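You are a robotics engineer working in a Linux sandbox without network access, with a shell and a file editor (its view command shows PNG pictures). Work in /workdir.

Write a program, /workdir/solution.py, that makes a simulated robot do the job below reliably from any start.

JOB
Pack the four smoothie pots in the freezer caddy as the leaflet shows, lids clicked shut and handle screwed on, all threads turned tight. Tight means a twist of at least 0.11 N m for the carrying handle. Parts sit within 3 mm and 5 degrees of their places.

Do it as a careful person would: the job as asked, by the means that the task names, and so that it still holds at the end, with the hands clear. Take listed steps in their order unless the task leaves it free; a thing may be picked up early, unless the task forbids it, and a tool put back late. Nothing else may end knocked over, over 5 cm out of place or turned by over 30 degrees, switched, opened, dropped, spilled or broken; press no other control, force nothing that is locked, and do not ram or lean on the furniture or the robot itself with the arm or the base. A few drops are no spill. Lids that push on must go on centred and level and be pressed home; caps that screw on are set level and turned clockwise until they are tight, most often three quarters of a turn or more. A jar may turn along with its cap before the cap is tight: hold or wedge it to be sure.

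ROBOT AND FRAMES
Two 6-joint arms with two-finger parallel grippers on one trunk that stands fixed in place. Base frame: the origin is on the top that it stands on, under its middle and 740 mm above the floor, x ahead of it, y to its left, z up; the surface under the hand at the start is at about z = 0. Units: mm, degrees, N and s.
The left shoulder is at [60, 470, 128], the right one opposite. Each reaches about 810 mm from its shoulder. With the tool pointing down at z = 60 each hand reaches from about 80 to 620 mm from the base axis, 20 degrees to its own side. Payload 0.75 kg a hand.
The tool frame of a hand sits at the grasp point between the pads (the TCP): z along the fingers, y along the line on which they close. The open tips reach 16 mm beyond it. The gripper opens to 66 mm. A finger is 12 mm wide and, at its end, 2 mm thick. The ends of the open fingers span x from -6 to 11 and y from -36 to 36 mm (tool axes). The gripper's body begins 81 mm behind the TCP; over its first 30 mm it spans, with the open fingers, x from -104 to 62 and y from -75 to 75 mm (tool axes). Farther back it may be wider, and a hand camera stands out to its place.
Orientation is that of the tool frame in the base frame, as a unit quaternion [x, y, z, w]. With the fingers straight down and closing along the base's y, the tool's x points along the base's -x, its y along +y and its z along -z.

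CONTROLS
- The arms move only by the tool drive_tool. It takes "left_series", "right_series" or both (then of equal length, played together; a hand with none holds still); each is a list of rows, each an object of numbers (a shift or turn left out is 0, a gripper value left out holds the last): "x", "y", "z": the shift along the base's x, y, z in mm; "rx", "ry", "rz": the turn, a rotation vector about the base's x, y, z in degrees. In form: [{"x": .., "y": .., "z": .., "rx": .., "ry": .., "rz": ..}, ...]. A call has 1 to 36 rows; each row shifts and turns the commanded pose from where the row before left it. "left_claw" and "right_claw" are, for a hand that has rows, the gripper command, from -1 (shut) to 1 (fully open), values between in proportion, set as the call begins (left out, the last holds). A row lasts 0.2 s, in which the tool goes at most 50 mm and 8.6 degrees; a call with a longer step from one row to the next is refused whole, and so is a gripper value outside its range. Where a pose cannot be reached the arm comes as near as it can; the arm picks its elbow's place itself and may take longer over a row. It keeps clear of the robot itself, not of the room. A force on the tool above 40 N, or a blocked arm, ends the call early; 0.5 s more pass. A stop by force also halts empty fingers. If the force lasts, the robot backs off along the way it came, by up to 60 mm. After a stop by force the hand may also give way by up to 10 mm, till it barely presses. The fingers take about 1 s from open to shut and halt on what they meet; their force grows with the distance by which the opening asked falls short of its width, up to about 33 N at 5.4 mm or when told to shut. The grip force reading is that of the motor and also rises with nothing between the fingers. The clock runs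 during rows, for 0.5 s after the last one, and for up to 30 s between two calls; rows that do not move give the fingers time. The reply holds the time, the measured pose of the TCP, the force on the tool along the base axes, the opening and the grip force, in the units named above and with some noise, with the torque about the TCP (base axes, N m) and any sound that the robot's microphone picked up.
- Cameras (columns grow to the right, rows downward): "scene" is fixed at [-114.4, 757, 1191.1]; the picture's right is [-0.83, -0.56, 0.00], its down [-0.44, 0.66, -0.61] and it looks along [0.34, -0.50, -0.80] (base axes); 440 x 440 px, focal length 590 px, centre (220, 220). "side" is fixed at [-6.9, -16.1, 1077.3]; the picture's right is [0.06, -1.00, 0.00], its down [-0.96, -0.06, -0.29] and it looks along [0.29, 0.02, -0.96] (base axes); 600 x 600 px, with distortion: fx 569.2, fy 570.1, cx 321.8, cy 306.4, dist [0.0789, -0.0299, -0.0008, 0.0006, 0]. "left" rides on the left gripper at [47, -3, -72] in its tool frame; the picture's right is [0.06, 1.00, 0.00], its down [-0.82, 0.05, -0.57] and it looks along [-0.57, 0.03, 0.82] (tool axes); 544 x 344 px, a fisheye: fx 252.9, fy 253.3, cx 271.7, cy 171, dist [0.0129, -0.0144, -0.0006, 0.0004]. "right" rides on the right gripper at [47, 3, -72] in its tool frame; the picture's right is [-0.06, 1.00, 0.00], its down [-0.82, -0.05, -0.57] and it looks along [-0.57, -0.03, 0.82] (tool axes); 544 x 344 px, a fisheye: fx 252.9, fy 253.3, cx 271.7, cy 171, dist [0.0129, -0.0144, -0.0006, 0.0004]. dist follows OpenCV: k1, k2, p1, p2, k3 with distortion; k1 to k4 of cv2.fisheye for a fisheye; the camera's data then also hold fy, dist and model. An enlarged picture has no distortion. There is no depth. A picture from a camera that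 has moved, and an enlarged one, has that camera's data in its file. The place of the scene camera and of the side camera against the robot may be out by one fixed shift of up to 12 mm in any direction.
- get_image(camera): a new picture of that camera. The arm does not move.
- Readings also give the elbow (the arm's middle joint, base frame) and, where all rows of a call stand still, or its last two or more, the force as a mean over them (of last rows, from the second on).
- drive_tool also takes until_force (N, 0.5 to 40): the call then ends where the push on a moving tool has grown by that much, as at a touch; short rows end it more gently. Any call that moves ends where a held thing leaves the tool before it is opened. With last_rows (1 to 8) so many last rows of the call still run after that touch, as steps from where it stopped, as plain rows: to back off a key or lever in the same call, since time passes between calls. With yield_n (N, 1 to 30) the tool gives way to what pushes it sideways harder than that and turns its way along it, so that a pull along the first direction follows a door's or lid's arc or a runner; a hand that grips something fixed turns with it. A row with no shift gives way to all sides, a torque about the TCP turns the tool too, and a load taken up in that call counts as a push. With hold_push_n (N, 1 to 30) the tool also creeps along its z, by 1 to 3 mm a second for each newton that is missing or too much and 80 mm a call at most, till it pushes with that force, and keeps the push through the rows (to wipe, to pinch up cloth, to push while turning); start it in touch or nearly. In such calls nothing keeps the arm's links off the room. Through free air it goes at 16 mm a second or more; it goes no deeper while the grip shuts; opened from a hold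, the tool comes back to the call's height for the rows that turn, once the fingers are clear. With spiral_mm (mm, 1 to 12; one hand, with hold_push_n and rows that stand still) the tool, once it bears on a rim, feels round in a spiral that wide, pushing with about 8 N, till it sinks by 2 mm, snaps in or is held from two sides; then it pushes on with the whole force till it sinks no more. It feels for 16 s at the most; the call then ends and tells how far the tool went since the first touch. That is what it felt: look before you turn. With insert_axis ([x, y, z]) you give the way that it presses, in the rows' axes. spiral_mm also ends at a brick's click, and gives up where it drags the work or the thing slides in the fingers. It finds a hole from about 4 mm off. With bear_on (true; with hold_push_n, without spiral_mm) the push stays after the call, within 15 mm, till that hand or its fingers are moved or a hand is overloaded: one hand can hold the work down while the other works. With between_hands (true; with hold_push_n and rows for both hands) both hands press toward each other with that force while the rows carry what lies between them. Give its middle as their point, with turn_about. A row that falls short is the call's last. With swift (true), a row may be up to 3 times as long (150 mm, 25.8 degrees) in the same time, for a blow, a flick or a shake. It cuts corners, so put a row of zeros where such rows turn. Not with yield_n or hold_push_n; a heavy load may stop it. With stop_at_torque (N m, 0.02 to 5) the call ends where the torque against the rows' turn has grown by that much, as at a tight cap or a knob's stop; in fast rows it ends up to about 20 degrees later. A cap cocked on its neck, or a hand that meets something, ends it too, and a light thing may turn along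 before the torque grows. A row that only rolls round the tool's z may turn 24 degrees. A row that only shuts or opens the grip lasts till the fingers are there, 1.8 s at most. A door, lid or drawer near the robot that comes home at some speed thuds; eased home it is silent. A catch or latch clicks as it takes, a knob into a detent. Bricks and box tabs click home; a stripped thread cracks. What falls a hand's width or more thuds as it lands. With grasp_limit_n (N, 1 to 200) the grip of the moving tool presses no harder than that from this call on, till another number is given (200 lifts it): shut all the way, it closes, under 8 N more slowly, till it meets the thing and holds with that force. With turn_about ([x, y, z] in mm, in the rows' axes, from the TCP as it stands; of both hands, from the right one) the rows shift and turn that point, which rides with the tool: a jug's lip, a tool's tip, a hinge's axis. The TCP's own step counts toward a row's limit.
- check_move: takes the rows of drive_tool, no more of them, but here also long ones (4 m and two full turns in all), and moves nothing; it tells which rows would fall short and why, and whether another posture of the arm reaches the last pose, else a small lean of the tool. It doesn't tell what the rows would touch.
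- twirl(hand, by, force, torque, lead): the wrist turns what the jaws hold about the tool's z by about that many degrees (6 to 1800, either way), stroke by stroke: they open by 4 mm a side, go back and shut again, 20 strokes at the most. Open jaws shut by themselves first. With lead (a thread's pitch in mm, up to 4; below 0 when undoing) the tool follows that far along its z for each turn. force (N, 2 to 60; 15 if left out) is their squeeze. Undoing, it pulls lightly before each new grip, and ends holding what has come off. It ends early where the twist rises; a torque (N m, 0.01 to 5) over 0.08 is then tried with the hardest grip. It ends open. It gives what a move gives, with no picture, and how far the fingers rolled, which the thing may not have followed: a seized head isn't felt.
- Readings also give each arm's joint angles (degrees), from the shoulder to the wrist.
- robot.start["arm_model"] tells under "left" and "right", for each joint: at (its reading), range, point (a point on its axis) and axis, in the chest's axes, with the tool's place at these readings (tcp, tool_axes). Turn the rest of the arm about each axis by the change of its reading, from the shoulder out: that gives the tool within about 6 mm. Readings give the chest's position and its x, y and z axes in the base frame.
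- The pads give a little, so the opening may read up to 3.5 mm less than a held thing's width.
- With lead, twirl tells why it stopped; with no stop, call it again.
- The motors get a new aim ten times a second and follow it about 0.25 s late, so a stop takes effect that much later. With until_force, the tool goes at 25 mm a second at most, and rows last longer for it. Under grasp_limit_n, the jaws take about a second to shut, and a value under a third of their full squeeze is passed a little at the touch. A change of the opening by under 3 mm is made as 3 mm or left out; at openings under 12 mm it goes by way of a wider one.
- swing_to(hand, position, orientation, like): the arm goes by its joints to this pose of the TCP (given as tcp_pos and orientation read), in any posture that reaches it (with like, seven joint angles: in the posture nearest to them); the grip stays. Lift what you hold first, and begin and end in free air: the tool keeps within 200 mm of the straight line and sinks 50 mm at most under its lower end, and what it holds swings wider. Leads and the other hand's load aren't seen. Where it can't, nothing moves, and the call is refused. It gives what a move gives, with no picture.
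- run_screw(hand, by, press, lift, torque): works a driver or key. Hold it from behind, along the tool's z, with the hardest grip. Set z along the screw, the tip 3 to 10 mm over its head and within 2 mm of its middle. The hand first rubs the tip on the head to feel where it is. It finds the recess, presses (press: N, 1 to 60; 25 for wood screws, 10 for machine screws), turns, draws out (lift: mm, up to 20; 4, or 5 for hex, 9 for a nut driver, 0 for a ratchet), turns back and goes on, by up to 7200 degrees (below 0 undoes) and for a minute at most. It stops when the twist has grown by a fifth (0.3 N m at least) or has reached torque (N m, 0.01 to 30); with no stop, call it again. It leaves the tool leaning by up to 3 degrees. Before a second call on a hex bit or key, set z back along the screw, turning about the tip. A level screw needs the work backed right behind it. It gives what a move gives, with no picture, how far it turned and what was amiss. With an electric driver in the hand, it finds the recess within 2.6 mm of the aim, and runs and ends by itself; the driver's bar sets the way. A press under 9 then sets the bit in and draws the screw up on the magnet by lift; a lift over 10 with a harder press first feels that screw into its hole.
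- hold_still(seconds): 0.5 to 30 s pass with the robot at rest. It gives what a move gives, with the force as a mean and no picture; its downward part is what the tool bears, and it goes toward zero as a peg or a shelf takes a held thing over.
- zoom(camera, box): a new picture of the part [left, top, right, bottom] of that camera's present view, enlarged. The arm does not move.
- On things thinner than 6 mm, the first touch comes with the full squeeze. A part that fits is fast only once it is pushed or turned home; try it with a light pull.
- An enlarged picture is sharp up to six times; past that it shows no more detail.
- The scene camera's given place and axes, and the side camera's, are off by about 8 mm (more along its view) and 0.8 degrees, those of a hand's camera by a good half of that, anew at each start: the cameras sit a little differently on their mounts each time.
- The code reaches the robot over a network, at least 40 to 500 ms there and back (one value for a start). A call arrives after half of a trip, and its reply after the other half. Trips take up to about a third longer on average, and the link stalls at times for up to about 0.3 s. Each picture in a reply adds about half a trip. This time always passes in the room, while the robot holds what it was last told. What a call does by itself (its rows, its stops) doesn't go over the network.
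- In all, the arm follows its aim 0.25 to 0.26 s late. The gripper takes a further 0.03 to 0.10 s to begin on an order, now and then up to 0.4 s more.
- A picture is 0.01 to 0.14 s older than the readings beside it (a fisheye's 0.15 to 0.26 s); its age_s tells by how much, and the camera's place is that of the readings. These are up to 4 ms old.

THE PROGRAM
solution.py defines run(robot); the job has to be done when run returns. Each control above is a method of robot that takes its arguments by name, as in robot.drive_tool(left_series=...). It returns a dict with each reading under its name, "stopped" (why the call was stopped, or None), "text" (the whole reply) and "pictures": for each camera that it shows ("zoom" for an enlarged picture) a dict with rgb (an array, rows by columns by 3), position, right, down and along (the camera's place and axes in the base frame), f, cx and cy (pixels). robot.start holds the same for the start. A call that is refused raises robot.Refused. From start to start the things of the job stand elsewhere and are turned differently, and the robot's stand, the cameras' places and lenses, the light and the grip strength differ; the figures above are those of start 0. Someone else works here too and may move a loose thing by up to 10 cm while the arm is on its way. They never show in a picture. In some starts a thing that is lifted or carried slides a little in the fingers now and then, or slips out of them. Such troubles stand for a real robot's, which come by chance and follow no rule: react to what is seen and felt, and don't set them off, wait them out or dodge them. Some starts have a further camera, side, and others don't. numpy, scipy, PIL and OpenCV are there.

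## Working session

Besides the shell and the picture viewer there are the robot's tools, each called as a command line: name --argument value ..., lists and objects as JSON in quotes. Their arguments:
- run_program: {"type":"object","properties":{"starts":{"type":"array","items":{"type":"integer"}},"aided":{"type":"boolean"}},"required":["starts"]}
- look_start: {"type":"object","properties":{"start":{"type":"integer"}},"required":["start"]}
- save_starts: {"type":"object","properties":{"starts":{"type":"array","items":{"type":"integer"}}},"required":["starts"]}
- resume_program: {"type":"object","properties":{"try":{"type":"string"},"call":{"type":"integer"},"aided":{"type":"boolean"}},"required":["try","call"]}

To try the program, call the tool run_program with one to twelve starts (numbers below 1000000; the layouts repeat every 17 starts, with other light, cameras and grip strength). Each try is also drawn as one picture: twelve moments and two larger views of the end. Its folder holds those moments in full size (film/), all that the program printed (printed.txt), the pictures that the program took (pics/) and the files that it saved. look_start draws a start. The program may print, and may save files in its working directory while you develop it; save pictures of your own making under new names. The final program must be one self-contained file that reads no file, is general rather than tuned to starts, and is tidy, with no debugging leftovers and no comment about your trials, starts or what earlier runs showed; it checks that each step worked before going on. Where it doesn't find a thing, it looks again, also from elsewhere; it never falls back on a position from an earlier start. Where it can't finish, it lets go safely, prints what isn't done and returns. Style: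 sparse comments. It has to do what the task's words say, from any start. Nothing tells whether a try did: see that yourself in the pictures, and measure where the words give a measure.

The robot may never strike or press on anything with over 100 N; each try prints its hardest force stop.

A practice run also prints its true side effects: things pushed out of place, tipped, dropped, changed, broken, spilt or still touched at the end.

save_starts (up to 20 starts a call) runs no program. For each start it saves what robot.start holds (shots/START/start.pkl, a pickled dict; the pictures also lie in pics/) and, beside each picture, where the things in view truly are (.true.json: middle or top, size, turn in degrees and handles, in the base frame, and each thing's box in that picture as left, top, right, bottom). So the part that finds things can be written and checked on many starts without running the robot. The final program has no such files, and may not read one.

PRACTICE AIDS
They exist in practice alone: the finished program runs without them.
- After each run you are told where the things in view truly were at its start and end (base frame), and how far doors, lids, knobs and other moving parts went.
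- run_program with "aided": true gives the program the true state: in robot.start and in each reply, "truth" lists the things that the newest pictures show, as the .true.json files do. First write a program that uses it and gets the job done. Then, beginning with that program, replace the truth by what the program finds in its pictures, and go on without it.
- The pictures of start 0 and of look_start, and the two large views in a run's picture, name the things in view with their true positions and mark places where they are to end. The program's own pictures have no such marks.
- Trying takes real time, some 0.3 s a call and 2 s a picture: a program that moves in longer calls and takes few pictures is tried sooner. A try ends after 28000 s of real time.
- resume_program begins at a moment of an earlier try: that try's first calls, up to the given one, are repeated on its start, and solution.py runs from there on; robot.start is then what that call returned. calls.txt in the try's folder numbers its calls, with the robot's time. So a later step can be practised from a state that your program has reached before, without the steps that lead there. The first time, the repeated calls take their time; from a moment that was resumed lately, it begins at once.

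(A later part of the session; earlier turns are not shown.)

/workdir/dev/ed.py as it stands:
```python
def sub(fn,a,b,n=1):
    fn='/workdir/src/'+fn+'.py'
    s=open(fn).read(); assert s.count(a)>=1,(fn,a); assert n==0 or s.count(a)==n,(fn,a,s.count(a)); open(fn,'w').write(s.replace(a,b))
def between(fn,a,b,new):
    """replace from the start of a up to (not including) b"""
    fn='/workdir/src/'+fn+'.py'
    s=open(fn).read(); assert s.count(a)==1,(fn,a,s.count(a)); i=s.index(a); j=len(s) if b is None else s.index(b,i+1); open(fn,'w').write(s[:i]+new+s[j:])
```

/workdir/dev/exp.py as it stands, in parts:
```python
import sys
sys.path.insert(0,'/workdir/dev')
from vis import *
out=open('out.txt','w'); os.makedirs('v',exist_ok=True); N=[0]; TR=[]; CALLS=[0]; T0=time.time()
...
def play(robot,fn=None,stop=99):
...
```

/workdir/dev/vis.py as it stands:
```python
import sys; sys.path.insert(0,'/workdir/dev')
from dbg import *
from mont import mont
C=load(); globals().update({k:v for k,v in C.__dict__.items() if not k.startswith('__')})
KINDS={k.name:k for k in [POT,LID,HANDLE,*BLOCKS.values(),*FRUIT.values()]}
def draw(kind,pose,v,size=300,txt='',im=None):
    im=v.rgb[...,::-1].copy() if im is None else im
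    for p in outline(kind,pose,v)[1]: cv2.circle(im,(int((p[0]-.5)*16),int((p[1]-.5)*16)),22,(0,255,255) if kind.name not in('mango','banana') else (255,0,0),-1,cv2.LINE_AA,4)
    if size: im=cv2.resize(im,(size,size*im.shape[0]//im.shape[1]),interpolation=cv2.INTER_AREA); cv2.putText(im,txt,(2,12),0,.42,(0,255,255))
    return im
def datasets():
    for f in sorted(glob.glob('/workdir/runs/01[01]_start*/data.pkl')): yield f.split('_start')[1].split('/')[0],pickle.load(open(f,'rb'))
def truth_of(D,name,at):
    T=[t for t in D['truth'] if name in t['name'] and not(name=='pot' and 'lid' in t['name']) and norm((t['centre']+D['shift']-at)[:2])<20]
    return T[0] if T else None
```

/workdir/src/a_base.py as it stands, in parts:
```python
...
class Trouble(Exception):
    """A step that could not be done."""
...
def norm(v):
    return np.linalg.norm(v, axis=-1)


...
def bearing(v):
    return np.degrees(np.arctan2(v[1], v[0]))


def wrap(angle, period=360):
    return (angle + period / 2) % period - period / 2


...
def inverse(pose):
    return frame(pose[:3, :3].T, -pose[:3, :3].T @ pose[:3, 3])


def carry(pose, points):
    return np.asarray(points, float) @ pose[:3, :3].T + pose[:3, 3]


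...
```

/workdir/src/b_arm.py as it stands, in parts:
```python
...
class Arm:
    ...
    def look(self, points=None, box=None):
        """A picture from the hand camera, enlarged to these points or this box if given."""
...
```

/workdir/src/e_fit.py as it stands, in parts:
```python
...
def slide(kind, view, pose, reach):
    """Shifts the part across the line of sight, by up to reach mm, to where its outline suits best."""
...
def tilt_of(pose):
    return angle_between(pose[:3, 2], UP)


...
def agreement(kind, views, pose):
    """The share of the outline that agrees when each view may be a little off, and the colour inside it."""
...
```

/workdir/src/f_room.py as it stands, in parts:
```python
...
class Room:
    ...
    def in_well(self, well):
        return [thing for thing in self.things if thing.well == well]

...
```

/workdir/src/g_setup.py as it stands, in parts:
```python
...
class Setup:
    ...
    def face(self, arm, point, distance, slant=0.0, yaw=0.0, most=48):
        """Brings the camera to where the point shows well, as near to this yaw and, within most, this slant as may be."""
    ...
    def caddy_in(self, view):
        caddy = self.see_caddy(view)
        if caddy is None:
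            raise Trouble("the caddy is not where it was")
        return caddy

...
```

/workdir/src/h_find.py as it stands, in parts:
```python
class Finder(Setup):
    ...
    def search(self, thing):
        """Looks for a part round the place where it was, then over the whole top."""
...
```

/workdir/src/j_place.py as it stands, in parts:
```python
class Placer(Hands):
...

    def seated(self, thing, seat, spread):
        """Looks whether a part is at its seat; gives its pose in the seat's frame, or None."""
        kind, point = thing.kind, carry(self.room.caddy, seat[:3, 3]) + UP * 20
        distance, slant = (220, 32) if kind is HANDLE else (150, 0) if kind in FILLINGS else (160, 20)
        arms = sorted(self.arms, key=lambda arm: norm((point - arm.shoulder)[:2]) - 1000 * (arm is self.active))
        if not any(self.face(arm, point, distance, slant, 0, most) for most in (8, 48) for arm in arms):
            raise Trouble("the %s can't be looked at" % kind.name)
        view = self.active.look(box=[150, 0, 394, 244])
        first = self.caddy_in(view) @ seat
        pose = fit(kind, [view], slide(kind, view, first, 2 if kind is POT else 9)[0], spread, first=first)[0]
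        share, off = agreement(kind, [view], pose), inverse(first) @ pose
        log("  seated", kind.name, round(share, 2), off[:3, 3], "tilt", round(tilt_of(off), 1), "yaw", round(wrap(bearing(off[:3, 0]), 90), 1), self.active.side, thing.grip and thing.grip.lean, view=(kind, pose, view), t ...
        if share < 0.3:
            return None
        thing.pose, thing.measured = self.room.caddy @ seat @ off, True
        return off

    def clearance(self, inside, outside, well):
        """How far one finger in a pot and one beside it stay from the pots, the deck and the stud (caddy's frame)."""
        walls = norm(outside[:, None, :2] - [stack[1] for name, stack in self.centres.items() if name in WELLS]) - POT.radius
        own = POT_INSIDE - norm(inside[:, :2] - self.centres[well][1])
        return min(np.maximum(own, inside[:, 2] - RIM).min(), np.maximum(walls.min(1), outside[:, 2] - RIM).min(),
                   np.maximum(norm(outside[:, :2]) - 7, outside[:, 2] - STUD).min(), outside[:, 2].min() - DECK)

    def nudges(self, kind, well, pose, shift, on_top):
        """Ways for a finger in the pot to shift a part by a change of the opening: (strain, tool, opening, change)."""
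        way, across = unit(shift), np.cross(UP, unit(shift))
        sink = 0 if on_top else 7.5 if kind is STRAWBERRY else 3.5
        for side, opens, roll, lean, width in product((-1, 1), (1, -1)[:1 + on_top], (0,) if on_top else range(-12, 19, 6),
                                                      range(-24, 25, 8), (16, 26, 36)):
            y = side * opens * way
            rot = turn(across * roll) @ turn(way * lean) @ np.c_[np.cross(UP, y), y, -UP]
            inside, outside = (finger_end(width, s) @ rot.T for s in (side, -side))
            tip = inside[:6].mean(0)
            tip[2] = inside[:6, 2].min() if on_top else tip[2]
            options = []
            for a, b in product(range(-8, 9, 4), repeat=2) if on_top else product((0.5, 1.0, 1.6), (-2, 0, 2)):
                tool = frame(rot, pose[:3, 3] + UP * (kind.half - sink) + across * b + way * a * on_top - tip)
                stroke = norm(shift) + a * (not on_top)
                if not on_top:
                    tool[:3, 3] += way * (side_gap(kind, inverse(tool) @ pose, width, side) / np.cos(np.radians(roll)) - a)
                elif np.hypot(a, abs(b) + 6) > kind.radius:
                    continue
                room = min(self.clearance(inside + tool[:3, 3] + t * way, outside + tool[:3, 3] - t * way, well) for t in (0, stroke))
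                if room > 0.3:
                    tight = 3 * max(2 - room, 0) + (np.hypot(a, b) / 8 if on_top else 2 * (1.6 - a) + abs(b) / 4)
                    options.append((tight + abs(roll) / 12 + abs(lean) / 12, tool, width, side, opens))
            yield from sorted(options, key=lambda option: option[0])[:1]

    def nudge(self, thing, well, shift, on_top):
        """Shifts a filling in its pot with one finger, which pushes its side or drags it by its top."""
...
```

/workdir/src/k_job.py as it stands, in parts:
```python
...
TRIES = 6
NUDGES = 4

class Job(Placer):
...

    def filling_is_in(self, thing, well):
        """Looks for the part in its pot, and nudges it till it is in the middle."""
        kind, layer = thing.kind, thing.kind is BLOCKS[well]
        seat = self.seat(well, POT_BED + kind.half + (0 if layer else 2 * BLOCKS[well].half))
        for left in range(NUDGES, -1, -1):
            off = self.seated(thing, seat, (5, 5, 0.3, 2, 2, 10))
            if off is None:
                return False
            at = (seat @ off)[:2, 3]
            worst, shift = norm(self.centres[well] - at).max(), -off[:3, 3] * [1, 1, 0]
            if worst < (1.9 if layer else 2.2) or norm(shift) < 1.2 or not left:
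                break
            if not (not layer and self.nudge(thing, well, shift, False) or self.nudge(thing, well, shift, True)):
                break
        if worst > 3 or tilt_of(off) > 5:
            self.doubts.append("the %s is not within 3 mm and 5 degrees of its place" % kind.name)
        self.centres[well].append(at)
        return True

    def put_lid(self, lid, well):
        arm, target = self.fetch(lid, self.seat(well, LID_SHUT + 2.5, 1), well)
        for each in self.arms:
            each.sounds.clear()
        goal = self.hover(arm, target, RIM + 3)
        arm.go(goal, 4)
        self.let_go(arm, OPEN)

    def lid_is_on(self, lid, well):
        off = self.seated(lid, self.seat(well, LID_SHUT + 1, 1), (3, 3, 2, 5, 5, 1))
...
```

View /tmp/m.png

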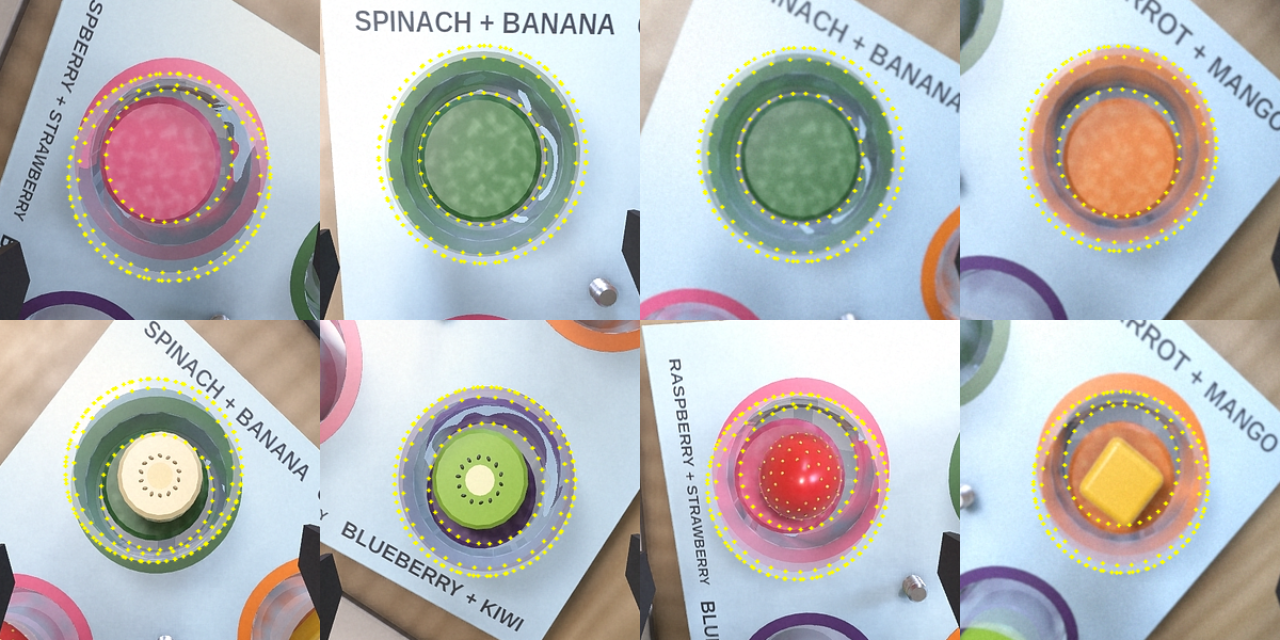

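```bash
cd /workdir && python3 - <<'E'
import sys; sys.path.insert(0,'/workdir/dev')
from ed import *
between('j_place','    def seated(self','    def clearance(','''    def seated(self, thing, seat, spread, well=None):
        """Looks whether a part is at its seat, and where those under it in the well are.

        Gives its pose in the seat's frame, or None.
        """
        kind, point = thing.kind, carry(self.room.caddy, seat[:3, 3]) + UP * 20
        distance, slant = (220, 32) if kind is HANDLE else (150, 0) if kind in FILLINGS else (160, 20)
        arms = sorted(self.arms, key=lambda arm: norm((point - arm.shoulder)[:2]) - 1000 * (arm is self.active))
        if not any(self.face(arm, point, distance, slant, 0, most) for most in (8, 48) for arm in arms):
            raise Trouble("the %s can't be looked at" % kind.name)
        view = self.active.look(box=[150, 0, 394, 244])
        caddy = self.caddy_in(view)
        for under in self.room.in_well(well) if well else ():
            layer, reach = (1, 2) if under.kind is POT else (2, 5)
            first = caddy @ self.seat(well, under.at[2], layer)
            pose, share = fit(under.kind, [view], slide(under.kind, view, first, reach)[0], (3, 3, 0.1, 0.1, 0.1, 1), first=first)
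            log("  under", under.kind.name, round(share, 2), (inverse(caddy) @ pose)[:2, 3] - WELLS[well])  #dev
            if share > 0.4:
                self.centres[well][layer] = (inverse(caddy) @ pose)[:2, 3]
        first = caddy @ seat
        pose = fit(kind, [view], slide(kind, view, first, 2 if kind is POT else 9)[0], spread, first=first)[0]
        share, off = agreement(kind, [view], pose), inverse(first) @ pose
        log("  seated", kind.name, round(share, 2), off[:3, 3], "tilt", round(tilt_of(off), 1), "yaw", round(wrap(bearing(off[:3, 0]), 90), 1), self.active.side, thing.grip and thing.grip.lean, view=(kind, pose, view), truth=(thing, seat))  #dev
        if share < 0.3:
            return None
        thing.pose, thing.measured = self.room.caddy @ seat @ off, True
        return off

''')
sub('j_place','tight + abs(roll) / 12 + abs(lean) / 12','tight + max(roll / 4, -roll / 24) + abs(lean) / 12')
between('k_job','    def filling_is_in(','    def put_lid(','''    def filling_is_in(self, thing, well):
        """Looks for the part in its pot, and nudges it till the stack is centred. A block slides with what is pressed on it."""
        kind, fruit, stack = thing.kind, thing.kind is FRUIT[well], self.centres[well]
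        seat = self.seat(well, POT_BED + kind.half + 2 * BLOCKS[well].half * fruit)
        for left in range(NUDGES, -1, -1):
            off = self.seated(thing, seat, (5, 5, 0.3, 2, 2, 10), well)
            if off is None:
                return False
            at = (seat @ off)[:2, 3]
            layers = np.array(stack[2:] + [at])
            worst = norm(np.array(stack) - layers[:, None]).max()
            slip, shift = np.r_[layers[0] - at, 0], np.r_[np.mean(stack[:2], 0) - layers.mean(0), 0]
            log("  stack", round(worst, 1), np.array(stack[1:] + [at]).ravel() - np.tile(stack[0], len(stack)))  #dev
            if worst < (2.3 if fruit else 1.9) or not left:
                break
            if norm(slip) > (1.2 if kind is STRAWBERRY else 2.2) or fruit and norm(shift) < 1:
                slip = slip * (abs(slip) == abs(slip).max()) if kind.square else slip
                if self.nudge(thing, well, slip, False):
                    continue
                shift = slip
            if not self.nudge(thing, well, shift, True):
                break
        if worst > 3 or tilt_of(off) > 5 or kind.square and abs(wrap(bearing(off[:3, 0]), 90)) > 5:
            self.doubts.append("the %s is not within 3 mm and 5 degrees of its place" % kind.name)
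        stack.append(at)
        return True

''')
sub('k_job','NUDGES = 4','NUDGES = 6')
E
cat > solution.py <<'E'
import sys; sys.path.insert(0,'/workdir/dev')
from exp import *
def run(robot): play(robot)
E
cp solution.py dev/sol_play.py
cat > dev/brief.py <<'E'
import sys,glob,re
for d in sorted(glob.glob('/workdir/runs/%03d_*'%int(sys.argv[1]))):
    if len(sys.argv)>2 and not d.endswith('start'+sys.argv[2]): continue
    print('#####',d)
    for l in open(d+'/out.txt'):
        if re.search(r'TROUBLE|FAILED|SLID|stack|nudge|seated (pot|lid|handle)|end |search|tighten|text|Error|STEP 2[23]|plan.*relay [-\d]|calibrated',l) and 'heard: snap' not in l: print(l.rstrip()[:170])
E
```

```text
(no output)
```

run_program --starts '[4,5]' --aided true

```text
start 4: the program ran to its end; ended at 2118 s after 1173 calls; force stops 0; side effects: none; picture: runs/032_start4/film.png
truly, at the start (base frame, mm): freezer caddy middle [348.0, 15.0, 24.0], turned -4.0 degrees; freezer pot middle [411.0, 297.0, 39.0], turned 166.0 degrees; frozen spinach block middle [234.0, -350.0, 19.0], turned 39.0 degrees; banana chunk middle [353.0, -224.0, 20.0], turned 101.0 degrees; freezer pot middle [390.0, 180.0, 39.0], turned -90.0 degrees; frozen carrot block middle [427.0, -261.0, 17.0], turned 173.0 degrees; mango cube middle [170.0, -166.0, 16.0], turned -144.0 degrees; freezer pot middle [316.0, 252.0, 39.0], turned 5.0 degrees; frozen raspberry block middle [170.0, -243.0, 16.0], turned 98.0 degrees; hulled strawberry middle [350.0, -274.0, 22.0], turned 66.0 degrees; freezer pot middle [300.0, 180.0, 39.0], turned -90.0 degrees; frozen blueberry block middle [409.0, -368.0, 17.0], turned -78.0 degrees; kiwi chunk middle [277.0, -183.0, 17.0], turned 156.0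 degrees; pot lid middle [300.0, 360.0, 14.0], turned -90.0 degrees; pot lid middle [18.0, 254.0, 6.0], turned 15.0 degrees; pot lid middle [210.0, 270.0, 14.0], turned -90.0 degrees
truly, at the end (base frame, mm): freezer caddy middle [348.0, 15.0, 24.0], turned -4.0 degrees; freezer pot middle [389.0, -32.0, 45.0], turned 94.0 degrees; frozen spinach block middle [307.0, 62.0, 29.0], turned 71.0 degrees; banana chunk middle [308.0, 61.0, 52.0], turned 91.0 degrees; freezer pot middle [395.0, 56.0, 45.0], turned -37.0 degrees; frozen carrot block middle [395.0, 56.0, 29.0], turned 116.0 degrees; mango cube middle [395.0, 56.0, 51.0], turned -95.0 degrees; freezer pot middle [301.0, -25.0, 45.0], turned -20.0 degrees; frozen raspberry block middle [302.0, -24.0, 29.0], turned 57.0 degrees; hulled strawberry middle [302.0, -24.0, 54.0], turned 99.0 degrees; freezer pot middle [308.0, 63.0, 45.0], turned -18.0 degrees; frozen blueberry block middle [388.0, -31.0, 29.0], turned -13.0 degrees; kiwi chunk middle [389.0, -31.0, 49.0], turned 150.0 degrees; pot lid middle [301.0, -25.0, 75.0], turned -128.0 degrees; pot lid middle [389.0, -32.0, 75.0], turned 114.0 degrees; pot lid middle [395.0, 56.0, 75.0], turned -89.0 degrees

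start 5: the program ran to its end; ended at 1725 s after 958 calls; force stops 0; side effects: none; picture: runs/032_start5/film.png
truly, at the start (base frame, mm): freezer caddy middle [209.0, 8.0, 24.0], turned 178.0 degrees; freezer pot middle [391.0, 246.0, 39.0], turned 145.0 degrees; frozen spinach block middle [382.0, -140.0, 19.0], turned 99.0 degrees; banana chunk middle [313.0, -233.0, 20.0], turned -77.0 degrees; freezer pot middle [374.0, 162.0, 39.0], turned 1.0 degrees; frozen carrot block middle [303.0, -312.0, 19.0], turned -63.0 degrees; mango cube middle [225.0, -165.0, 19.0], turned -90.0 degrees; freezer pot middle [221.0, 383.0, 39.0], turned -179.0 degrees; frozen raspberry block middle [298.0, -170.0, 19.0], turned -32.0 degrees; hulled strawberry middle [243.0, -311.0, 22.0], turned -17.0 degrees; freezer pot middle [300.0, 180.0, 39.0], turned -90.0 degrees; frozen blueberry block middle [401.0, -341.0, 19.0], turned 5.0 degrees; kiwi chunk middle [169.0, -251.0, 14.0], turned 92.0 degrees; pot lid middle [319.0, 368.0, 14.0], turned -118.0 degrees; pot lid middle [55.0, 305.0, 6.0], turned -12.0 degrees; pot lid middle [210.0, 270.0, 14.0], turned -90.0 degrees
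truly, at the end (base frame, mm): freezer caddy middle [209.0, 8.0, 24.0], turned 178.0 degrees; freezer pot middle [254.0, 51.0, 45.0], turned 113.0 degrees; frozen spinach block middle [251.0, -37.0, 29.0], turned 99.0 degrees; banana chunk middle [251.0, -36.0, 52.0], turned -53.0 degrees; freezer pot middle [163.0, -34.0, 45.0], turned 26.0 degrees; frozen carrot block middle [163.0, -33.0, 29.0], turned -21.0 degrees; mango cube middle [163.0, -34.0, 51.0], turned -93.0 degrees; freezer pot middle [167.0, 54.0, 45.0], turned -10.0 degrees; frozen raspberry block middle [254.0, 50.0, 29.0], turned -35.0 degrees; hulled strawberry middle [254.0, 51.0, 54.0], turned 9.0 degrees; freezer pot middle [251.0, -37.0, 45.0], turned -109.0 degrees; kiwi chunk middle [168.0, 55.0, 49.0], turned 50.0 degrees; pot lid middle [254.0, 51.0, 75.0], turned -163.0 degrees; pot lid middle [167.0, 54.0, 75.0], turned 43.0 degrees; pot lid middle [163.0, -34.0, 75.0], turned -175.0 degrees; pot lid middle [251.0, -37.0, 75.0], turned -21.0 degrees
```

```bash
cd /workdir; python3 dev/brief.py 32
```

```text
##### /workdir/runs/032_start4
  31 calibrated [0.24 0.52 0.54 0.39 1.28 1.08 0.22 0.46 0.79 0.38 0.61 0.85] [352.65  14.05   0.  ]
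 103 TROUBLE the pot does not sit right in the fingers
 107   SLID [ 0.69  0.8  -4.4   5.1  -3.92  0.02]
 154   seated pot 0.67 [ 0.36  0.36 -0.34] tilt 0.3 yaw 0.0 left -8 TRUE [0.75 1.09 0.  ] #20
 175   SLID [ 0.43 -0.07 -4.2   0.15  1.32  0.07]
 194   seated pot 0.67 [-0.06 -0.11 -0.19] tilt 0.2 yaw -0.0 left 0 TRUE [0.03 0.18 0.  ] #28
 231   seated pot 0.7 [ 0.9  -0.49 -0.22] tilt 0.4 yaw -0.0 left 0 TRUE [ 0.97 -0.11  0.  ] #37
 258 TROUBLE the pot does not enter its well
 313   seated pot 0.56 [0.75 0.3  0.09] tilt 0.2 yaw -0.0 left 24 TRUE [ 0.18 -0.03  0.  ] #54
 330   SLID [ 0.37  0.97 -2.16 -0.    0.    0.  ]
 330   SLID [ 0.81  1.43 -3.08  0.   -0.    0.  ]
 364   stack 1.3 [ 0.38  0.51 -0.1  -0.75]
 368 plan carrot block direct 2.394566539000235 ('right', 24) relay 1.5296941424154418 ('right', 0, array([105.  , -70.  ,  11.05]), np.float64(0.00011459665254114654))
 412    text drive_tool ['stopped in row 5 (left hand): the held thing left the tool; the commanded pose is now the measured one']
 412 TROUBLE the left arm was stopped: stopped in row 5 (left hand): the held thing left the tool; the commanded pose is now the measured one
 438    text drive_tool ['stopped in row 5 (left hand): the held thing left the tool; the commanded pose is now the measured one']
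 438 TROUBLE the left arm was stopped: stopped in row 5 (left hand): the held thing left the tool; the commanded pose is now the measured one
 479   stack 0.5 [-0.07  0.   -0.19 -0.43]
 484 plan raspberry block direct 0.3299244287209251 ('right', 0) relay 1.3077594518514775 ('right', 0, array([105.  , -70.  ,  11.05]), np.float64(0.00011459665254114654)
 547   stack 1.1 [ 0.79 -0.53  1.05  0.45]
 551 plan blueberry block direct 0.9896080712566269 ('right', 8) relay 1.0219097376714679 ('right', 0, array([ 455.  , -420.  ,   11.05]), np.float64(0.000114596652541146
 608   stack 0.4 [ 0.44 -0.02  0.08 -0.1 ]
 649   stack 2.0 [ 0.34  0.59  0.17 -0.94  0.56 -1.36]
 653 plan mango direct 3.3559790890746988 ('right', -24) relay 1.1234859556393253 ('right', 0, array([140. , -70. ,  10.8]), np.float64(0.00011459665254114654))
 732    text drive_tool ['stopped in row 2 (left hand): the held thing left the tool; the commanded pose is now the measured one']
 732 TROUBLE the left arm was stopped: stopped in row 2 (left hand): the held thing left the tool; the commanded pose is now the measured one
 741   stack 1.2 [-0.12 -0.15 -0.33 -0.36 -0.15  0.8 ]
 778   stack 3.3 [ 0.81 -0.44  1.11  0.21  3.3   0.39]
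 778   nudge strawberry [-2.19 -0.17  0.  ] side 0.2 right 16 1 1 z [ 0.  0. -1.]
 809   stack 2.4 [ 0.87 -0.44  1.07  0.21  2.37  0.21]
 809   nudge strawberry [-1.29 -0.    0.  ] side 0.2 right 16 1 1 z [ 0.  0. -1.]
 830   stack 1.9 [ 0.85 -0.49  1.07  0.2   1.9   0.38]
 850   SLID [ 0.52  0.66 -3.94  0.   -0.    0.  ]
 889   stack 1.8 [ 0.44 -0.02  0.05 -0.19  1.55  0.8 ]
 918   seated lid 0.9 [-0.27  0.01  0.51] tilt 0.4 yaw 0.0 left 0 #168
 951   seated lid 0.85 [ 0.3 -0.7  0.6] tilt 0.4 yaw -0.0 left 0 TRUE [ 1.22 -0.59  0.  ] #175
 992   seated lid 0.79 [-0.18  0.65  0.81] tilt 0.7 yaw 0.0 left 8 TRUE [0.05 1.38 0.  ] #183
1015   SLID [ 0.46 -0.5  -3.98  0.42 -0.29 -0.02]
1032   seated lid 0.81 [-0.26  0.82  0.93] tilt 0.6 yaw -0.0 left 16 TRUE [-0.33  0.99  0.  ] #191
1038 === STEP 22 handle on the stud t=1805 real 1464
1042 plan handle direct inf False relay 5.725972751235873 ('left', 48, array([455., 490.,  50.]), np.float64(0.00011459347208369784))
1100   seated handle 0.58 [0.07 0.09 2.63] tilt 0.2 yaw -0.0 left 0 #204
1100 === STEP 23 handle turned tight t=1929 real 1563
1155    text drive_tool ['stopped in row 9 (left hand): the torque grew by the amount asked; the commanded pose is now the measured one']
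1156   tighten 117.5000050996186 0.18 34.3
1157   tighten 115.20000125476716 0.21 34.3
1158   tighten 113.60000423201174 0.21 34.3
1159   tighten 111.50000462088768 0.28 34.3
1160   tighten 109.60000592850633 0.25 34.3
1161   tighten 107.69998881303012 0.26 34.3
1162   tighten 105.49998863991668 0.28 34.3
1168   seated handle 0.61 [ 0.01  0.08 -0.18] tilt 0.1 yaw -0.0 left 0 #209
1173 end []
##### /workdir/runs/032_start5
  31 calibrated [0.47 0.36 0.44 0.14 0.21 0.47 0.31 1.18 0.81 0.49 1.01 0.89] [209.73   9.47   0.  ]
 124   seated pot 0.59 [-0.09 -0.28  0.06] tilt 0.1 yaw -0.0 left 0 TRUE [ 0.42  0.51 -0.  ] #14
 163   seated pot 0.63 [-0.29  1.1   0.01] tilt 0.4 yaw -0.0 left 0 TRUE [ 0.44  1.58 -0.  ] #23
 194   seated pot 0.66 [ 0.06 -0.63 -0.14] tilt 0.3 yaw -0.0 left 0 TRUE [ 0.53 -0.54 -0.  ] #31
 230 TROUBLE the pot does not enter its well
 236   SLID [-1.41  1.04  0.42  6.56  9.51 -0.19]
 269 TROUBLE the pot does not enter its well
 321   seated pot 0.65 [-0.95  0.3  -0.18] tilt 0.5 yaw -0.0 left -8 TRUE [-0.46  0.49 -0.  ] #57
 368   stack 0.4 [-0.08 -0.23  0.3  -0.31]
 397   stack 0.9 [-0.22  0.26  0.37  0.77]
 435   stack 0.4 [ 0.07 -0.17  0.   -0.36]
 469   SLID [ 0.25 -0.11 -4.5  -0.   -0.    0.  ]
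 469   SLID [ 0.23 -0.66 -3.29 -0.   -0.   -0.  ]
 491   stack 0.4 [-0.22 -0.04 -0.45  0.03]
 522   stack 1.4 [-0.3  -0.36  0.34 -0.13  0.56 -1.26]
 560   stack 1.9 [-0.59  0.33  0.38  0.73  1.14  1.24]
 597   stack 2.5 [ 0.07 -0.17  0.07 -0.4   1.11 -2.27]
 597   nudge strawberry [-1.04  1.87  0.  ] side 1.3 left 36 1 1 z [ 0.  0. -1.]
 620   stack 1.4 [ 0.07 -0.17 -0.   -0.19  0.61 -1.26]
 625 plan kiwi direct 0.7099777494062863 ('right', 0) relay 0.78428903985361 ('right', 0, array([ 455. , -420. ,    9.2]), np.float64(0.00011459665254114654))
 680   stack 1.6 [-0.54  0.34 -0.56 -0.02 -1.58 -0.37]
 720   seated lid 0.83 [-0.43  0.12  0.84] tilt 1.1 yaw 0.0 left 8 #144
 759   seated lid 0.78 [ 0.63 -0.27  0.76] tilt 0.6 yaw -0.0 left 0 TRUE [ 1.06  0.25 -0.  ] #151
 791   seated lid 0.86 [ 0.24 -0.93  0.88] tilt 0.4 yaw -0.0 left 0 TRUE [ 0.45 -0.38 -0.  ] #158
 823   seated lid 0.89 [-0.55 -0.07  0.66] tilt 0.2 yaw 0.0 left 0 TRUE [-0.92  0.12 -0.  ] #165
 829 === STEP 22 handle on the stud t=1418 real 1227
 833 plan handle direct inf False relay 2.5577375743247166 ('left', 48, array([455., 455.,  50.]), np.float64(0.00011459665254114654))
 890   seated handle 0.62 [-0.09  0.19  2.82] tilt 0.2 yaw 0.0 left 0 #178
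 890 === STEP 23 handle turned tight t=1541 real 1336
 941    text drive_tool ['stopped in row 10 (left hand): the torque grew by the amount asked; the commanded pose is now the measured one']
 942   tighten 111.99999846040858 0.22 34.4
 943   tighten 109.80000170701153 0.2 34.4
 944   tighten 107.89999713957026 0.21 34.4
 945   tighten 105.79999750092992 0.28 34.4
 946   tighten 104.0000016952837 0.17 34.4
 947   tighten 102.10000130896097 0.28 34.4
 953   seated handle 0.65 [0.03 0.01 0.02] tilt 0.1 yaw 0.0 left 0 #183
 958 end []
```

View /workdir/runs/032_start4/film.png

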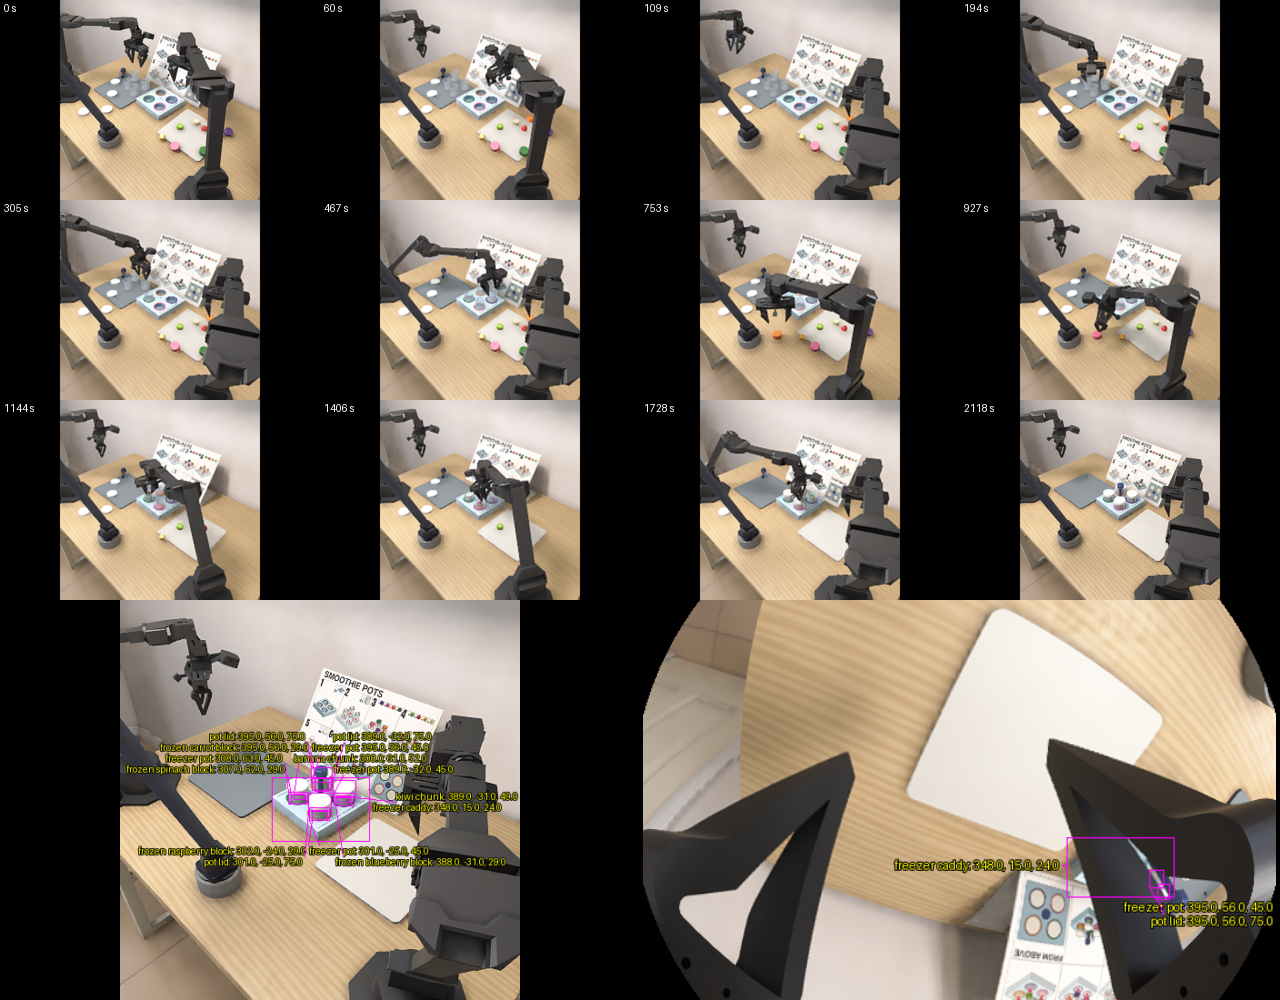

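```bash
cd /workdir && awk '$1>=88 && $1<=313' runs/032_start4/out.txt | grep -v "  caddy" | cut -c1-150
```

```text
  88   inspect pot 0.88 [305.44 178.98  38.4 ] tilt 0.3 #6
  88 === STEP 2 pot in the green well t=180 real 149
  90   inspect pot 0.88 [305.74 179.19  38.35] tilt 0.3 #7
  92   inspect pot 0.85 [305.72 178.9   38.  ] tilt 0.2 #8
  92 plan pot direct 0.4407436052298149 ('left', 0) relay inf False
  94   above 0.91 [-0.4  -0.23  0.52 -0.13  0.03 -0.03] #9
  99   gripped [-0.05  0.17 -0.23 -0.51 -0.19  0.02] w 52.1 [ 49.48  12.1  106.7    1.29  63.8  -78.4 ]
 100   reference 0.8 [-0.28  0.25 -0.16 -0.32 -0.1  -0.  ] #10
 103   in hand 0.26 w 52.1 [ 0.34 -0.03  0.12  0.02  2.91 -0.06] #11
 103 TROUBLE the pot does not sit right in the fingers
 107   SLID [ 0.69  0.8  -4.4   5.1  -3.92  0.02]
 107   in hand 0.34 w 52.1 [0. 0. 0. 0. 0. 0.] #12
 113   set down [-0.82  2.42 -3.72  0.26  0.29 -0.1 ] [ 46.09  10.49 107.48   8.3   62.99 -85.2 ]
 121   inspect pot 0.86 [306.99 177.27  38.36] tilt 0.2 #13
 123   inspect pot 0.87 [306.97 177.23  38.35] tilt 0.2 #14
 123 plan pot direct 1.039560679407977 ('left', -8) relay inf False
 125   above 0.92 [-0.23 -0.35  0.27 -0.16  0.1   0.16] #15
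 129   gripped [ 0.54 -0.55 -0.41 -0.16 -0.18 -0.03] w 52.1 [ 53.52  13.44 105.13  -7.09  66.1  -70.5 ]
 130   reference 0.84 [ 0.19  0.15  0.06 -0.08 -0.05 -0.14] #16
 133   in hand 0.75 w 52.1 [-0.02  0.03 -0.01 -0.16 -0.09 -0.08] #17
 133   load at [ 0.54  0.52 83.65] TRUE [ 0.75  1.09 84.  ]
 138   in hand 0.74 w 52.1 [ 0.09  0.1  -0.02 -0.27  0.14 -0.08] #18
 138   load at [ 0.01  0.02 26.59] TRUE [ 0.82  0.1  27.  ]
 138   lined up [-0.13  0.27 -1.07 -0.67 -0.31  0.98] [57.45 34.43 64.48  1.59 92.    0.03]
 139   pot down 20 [ 0.07 -0.47  0.63 -0.44 -0.18  0.97]
 143   in hand 0.74 w 52.1 [ 0.04  0.09 -0.02 -0.25 -0.03 -0.11] #19
 143   load at [ 0.38  0.24 16.23] TRUE [ 0.75  1.09 16.  ]
 143   pot down 16 [-0.38 -0.39  0.   -0.67 -0.21  0.99]
 144   pot down 8 [-0.45 -0.39 -0.94 -0.15  0.03  0.92]
 147   pot down 1.5 [-0.14 -0.06 -0.36 -0.71 -0.47  1.01]
 154   seated pot 0.67 [ 0.36  0.36 -0.34] tilt 0.3 yaw 0.0 left -8 TRUE [0.75 1.09 0.  ] #20
 154 === STEP 3 pot in the orange well t=296 real 252
 156   inspect pot 0.88 [395.78 178.59  38.03] tilt 0.2 #21
 158   inspect pot 0.84 [395.73 178.59  38.  ] tilt 0.1 #22
 158 plan pot direct 0.41565119255002697 ('left', 0) relay inf False
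 160   above 0.94 [-0.35  0.02  0.04 -0.06  0.01 -0.05] #23
 171   gripped [-0.35 -0.29  0.15 -0.2  -0.11  0.38] w 51.4 [ 40.17  22.9   90.18   1.59  69.08 -19.5 ]
 172   reference 0.77 [-1.33  0.1  -0.33  0.07 -0.19 -0.04] #24
 175   SLID [ 0.43 -0.07 -4.2   0.15  1.32  0.07]
 175   in hand 0.57 w 51.1 [0. 0. 0. 0. 0. 0.] #25
 175   load at [ 0.53 -0.83 76.1 ] TRUE [ 1.09 -0.75 76.  ]
 177   in hand 0.72 w 51.1 [ 0.04  0.04 -0.07 -0.13  0.03 -0.02] #26
 177   load at [-0.4  -0.21 26.4 ] TRUE [ 0.03  0.18 27.  ]
 177   lined up [ 0.32  0.3  -0.9  -0.36 -0.1  -0.08] [50.2  39.14 55.14  0.63 87.01 41.37]
 179   pot down 20 [ 0.56  0.36  0.87 -0.34 -0.28 -0.14]
 182   in hand 0.71 w 51.1 [ 0.05  0.08 -0.07 -0.14  0.07 -0.06] #27
 182   load at [-0.34 -0.13 16.56] TRUE [ 0.03  0.18 17.  ]
 182   pot down 16 [ 0.33  0.23 -0.3  -0.45 -0.4   0.02]
 185   pot down 8 [ 0.12  0.39 -2.92 -0.38 -0.31  0.06]
 187   pot down 1.5 [ 0.01  0.69  1.43 -0.41 -0.5   0.02]
 194   seated pot 0.67 [-0.06 -0.11 -0.19] tilt 0.2 yaw -0.0 left 0 TRUE [0.03 0.18 0.  ] #28
 194 === STEP 4 pot in the pink well t=362 real 307
 196   inspect pot 0.88 [321.96 251.19  38.07] tilt 0.2 #29
 198   inspect pot 0.84 [322.01 251.04  37.86] tilt 0.2 #30
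 198 plan pot direct 0.699295066264296 ('left', 0) relay inf False
 200   above 0.94 [ 0.03 -0.19  0.37 -0.03  0.02 -0.15] #31
 205   gripped [ 0.6   0.08 -0.02  0.02  0.02 -0.22] w 51.8 [ 39.07   5.51 116.03   1.68  60.41   1.  ]
 206   reference 0.83 [ 0.14  0.19  0.11 -0.03 -0.06 -0.  ] #32
 210   in hand 0.65 w 51.8 [ 0.02  0.01 -0.01 -0.13 -0.07  0.  ] #33
 210   load at [-0.66 -0.55 79.98] TRUE [-1.02 -0.25 80.  ]
 213   in hand 0.71 w 51.8 [ 0.    0.02  0.02 -0.12 -0.06  0.  ] #34
 213   load at [ 0.82 -0.63 26.55] TRUE [ 0.97 -0.11 27.  ]
 215   in hand 0.68 w 51.8 [-0.05  0.01  0.03 -0.09 -0.16 -0.02] #35
 215   load at [ 0.28  0.08 24.91] TRUE [-0.1   0.82 25.  ]
 215   lined up [-0.42  0.06  0.6  -0.27 -0.03  0.26] [62.75 46.2  43.07  1.76 93.22  0.7 ]
 218   pot down 20 [-0.86 -0.2   2.3  -0.55 -0.21  0.48]
 220   in hand 0.65 w 51.8 [-0.12  0.02  0.02 -0.08 -0.32 -0.02] #36
 220   load at [ 0.25 -0.47 16.81] TRUE [-0.03 -0.18 17.  ]
 220   pot down 16 [-0.34  0.12 -0.55 -0.53 -0.43  0.47]
 223   pot down 8 [-0.6   0.24 -3.22 -0.38 -0.27  0.58]
 224   pot down 1.5 [-0.38 -0.37 -1.39 -0.41 -0.28  0.56]
 231   seated pot 0.7 [ 0.9  -0.49 -0.22] tilt 0.4 yaw -0.0 left 0 TRUE [ 0.97 -0.11  0.  ] #37
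 231 === STEP 5 pot in the purple well t=423 real 364
 233   inspect pot 0.89 [417.02 295.51  37.46] tilt 0.2 #38
 235   inspect pot 0.87 [416.95 295.62  37.56] tilt 0.0 #39
 235 plan pot direct 3.3678295544882464 ('left', 16) relay inf False
 237   above 0.85 [ 0.09 -0.15  0.04  0.03 -0.02  0.37] #40
 244   gripped [-0.8  -0.21 -0.59  0.24  0.36  0.12] w 52.1 [ 25.19   5.88 117.41   1.3   42.41   1.5 ]
 245   reference 0.76 [-0.1   0.17 -0.01  0.11 -0.02  0.05] #41
 249   in hand 0.61 w 52.1 [-0.    0.01  0.02  0.02 -0.05 -0.05] #42
 249   load at [ 0.25  1.04 82.82] TRUE [ 0.11  0.97 83.  ]
 251   in hand 0.62 w 52.1 [-0.    0.    0.01  0.02 -0.05 -0.01] #43
 251   load at [-0.09 -0.19 26.28] TRUE [ 0.18 -0.03 26.  ]
 251   lined up [ 0.08  0.28 -0.81 -0.5   0.05  0.03] [ 52.05  47.79  41.37  12.79  81.52 -43.78]
 254   pot down 20 [-0.51  0.92  2.14 -0.71 -0.4  -0.71]
 258   in hand 0.68 w 52.1 [-0.02  0.02  0.02  0.02 -0.1   0.03] #44
 258   load at [ 0.98 -1.38 19.68] TRUE [ 1.25 -0.95 20.  ]
 258   pot down 16 [-0.97  1.36 -3.69 -0.3  -0.18  0.73]
 258 TROUBLE the pot does not enter its well
 264   in hand 0.72 w 52.1 [-0.04  0.02  0.    0.03 -0.11  0.01] #45
 268   set down [-0.75  2.08 -0.75  0.27  0.28 -0.03] [ 25.49   5.92 117.21   1.4   42.3    1.7 ]
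 276   inspect pot 0.88 [417.95 293.2   37.68] tilt 0.2 #46
 278   inspect pot 0.87 [418.01 293.15  37.59] tilt 0.1 #47
 278 plan pot direct 3.7483222665476497 ('left', 24) relay inf False
 280   above 0.83 [-0.5  -0.12  0.02  0.06 -0.09  0.18] #48
 285   gripped [-0.57  0.53 -0.19 -0.06  0.08 -0.07] w 52.1 [ 25.63   2.89 123.78   0.91  31.39   2.  ]
 286   reference 0.7 [-0.04  0.15  0.02  0.06 -0.05 -0.02] #49
 290   in hand 0.58 w 52.1 [-0.05  0.01  0.04  0.06 -0.35  0.02] #50
 290   load at [ 0.78  1.34 80.55] TRUE [ 1.11  1.04 81.  ]
 296   in hand 0.56 w 52.1 [-0.05  0.    0.02  0.04 -0.36 -0.03] #51
 296   load at [ 0.67  0.81 25.03] TRUE [ 0.11  0.97 25.  ]
 300   in hand 0.54 w 52.1 [-0.04 -0.    0.03 -0.06 -0.34  0.03] #52
 300   load at [ 0.09 -0.16 26.04] TRUE [ 0.18 -0.03 26.  ]
 300   lined up [-0.29  0.26 -0.6  -0.69 -0.21  0.91] [ 49.93  42.6   52.89  19.84  71.56 -50.01]
 301   pot down 20 [-0.36  0.02  0.97 -0.52 -0.18  0.44]
 304   in hand 0.45 w 52.1 [-0.33  0.04 -0.06 -0.06 -0.95  0.02] #53
 304   load at [-0.53 -0.16 16.41] TRUE [-0.82 -0.1  16.  ]
 304   pot down 16 [ 0.17  0.14 -0.44 -0.46 -0.35  1.06]
 305   pot down 8 [-0.16 -0.56  0.89  0.18 -0.26  0.51]
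 306   pot down 1.5 [-0.14 -0.03  0.83 -0.07 -0.55  0.53]
 313   seated pot 0.56 [0.75 0.3  0.09] tilt 0.2 yaw -0.0 left 24 TRUE [ 0.18 -0.03  0.  ] #54
 313 === STEP 6 spinach block in its pot t=558 real 484
```

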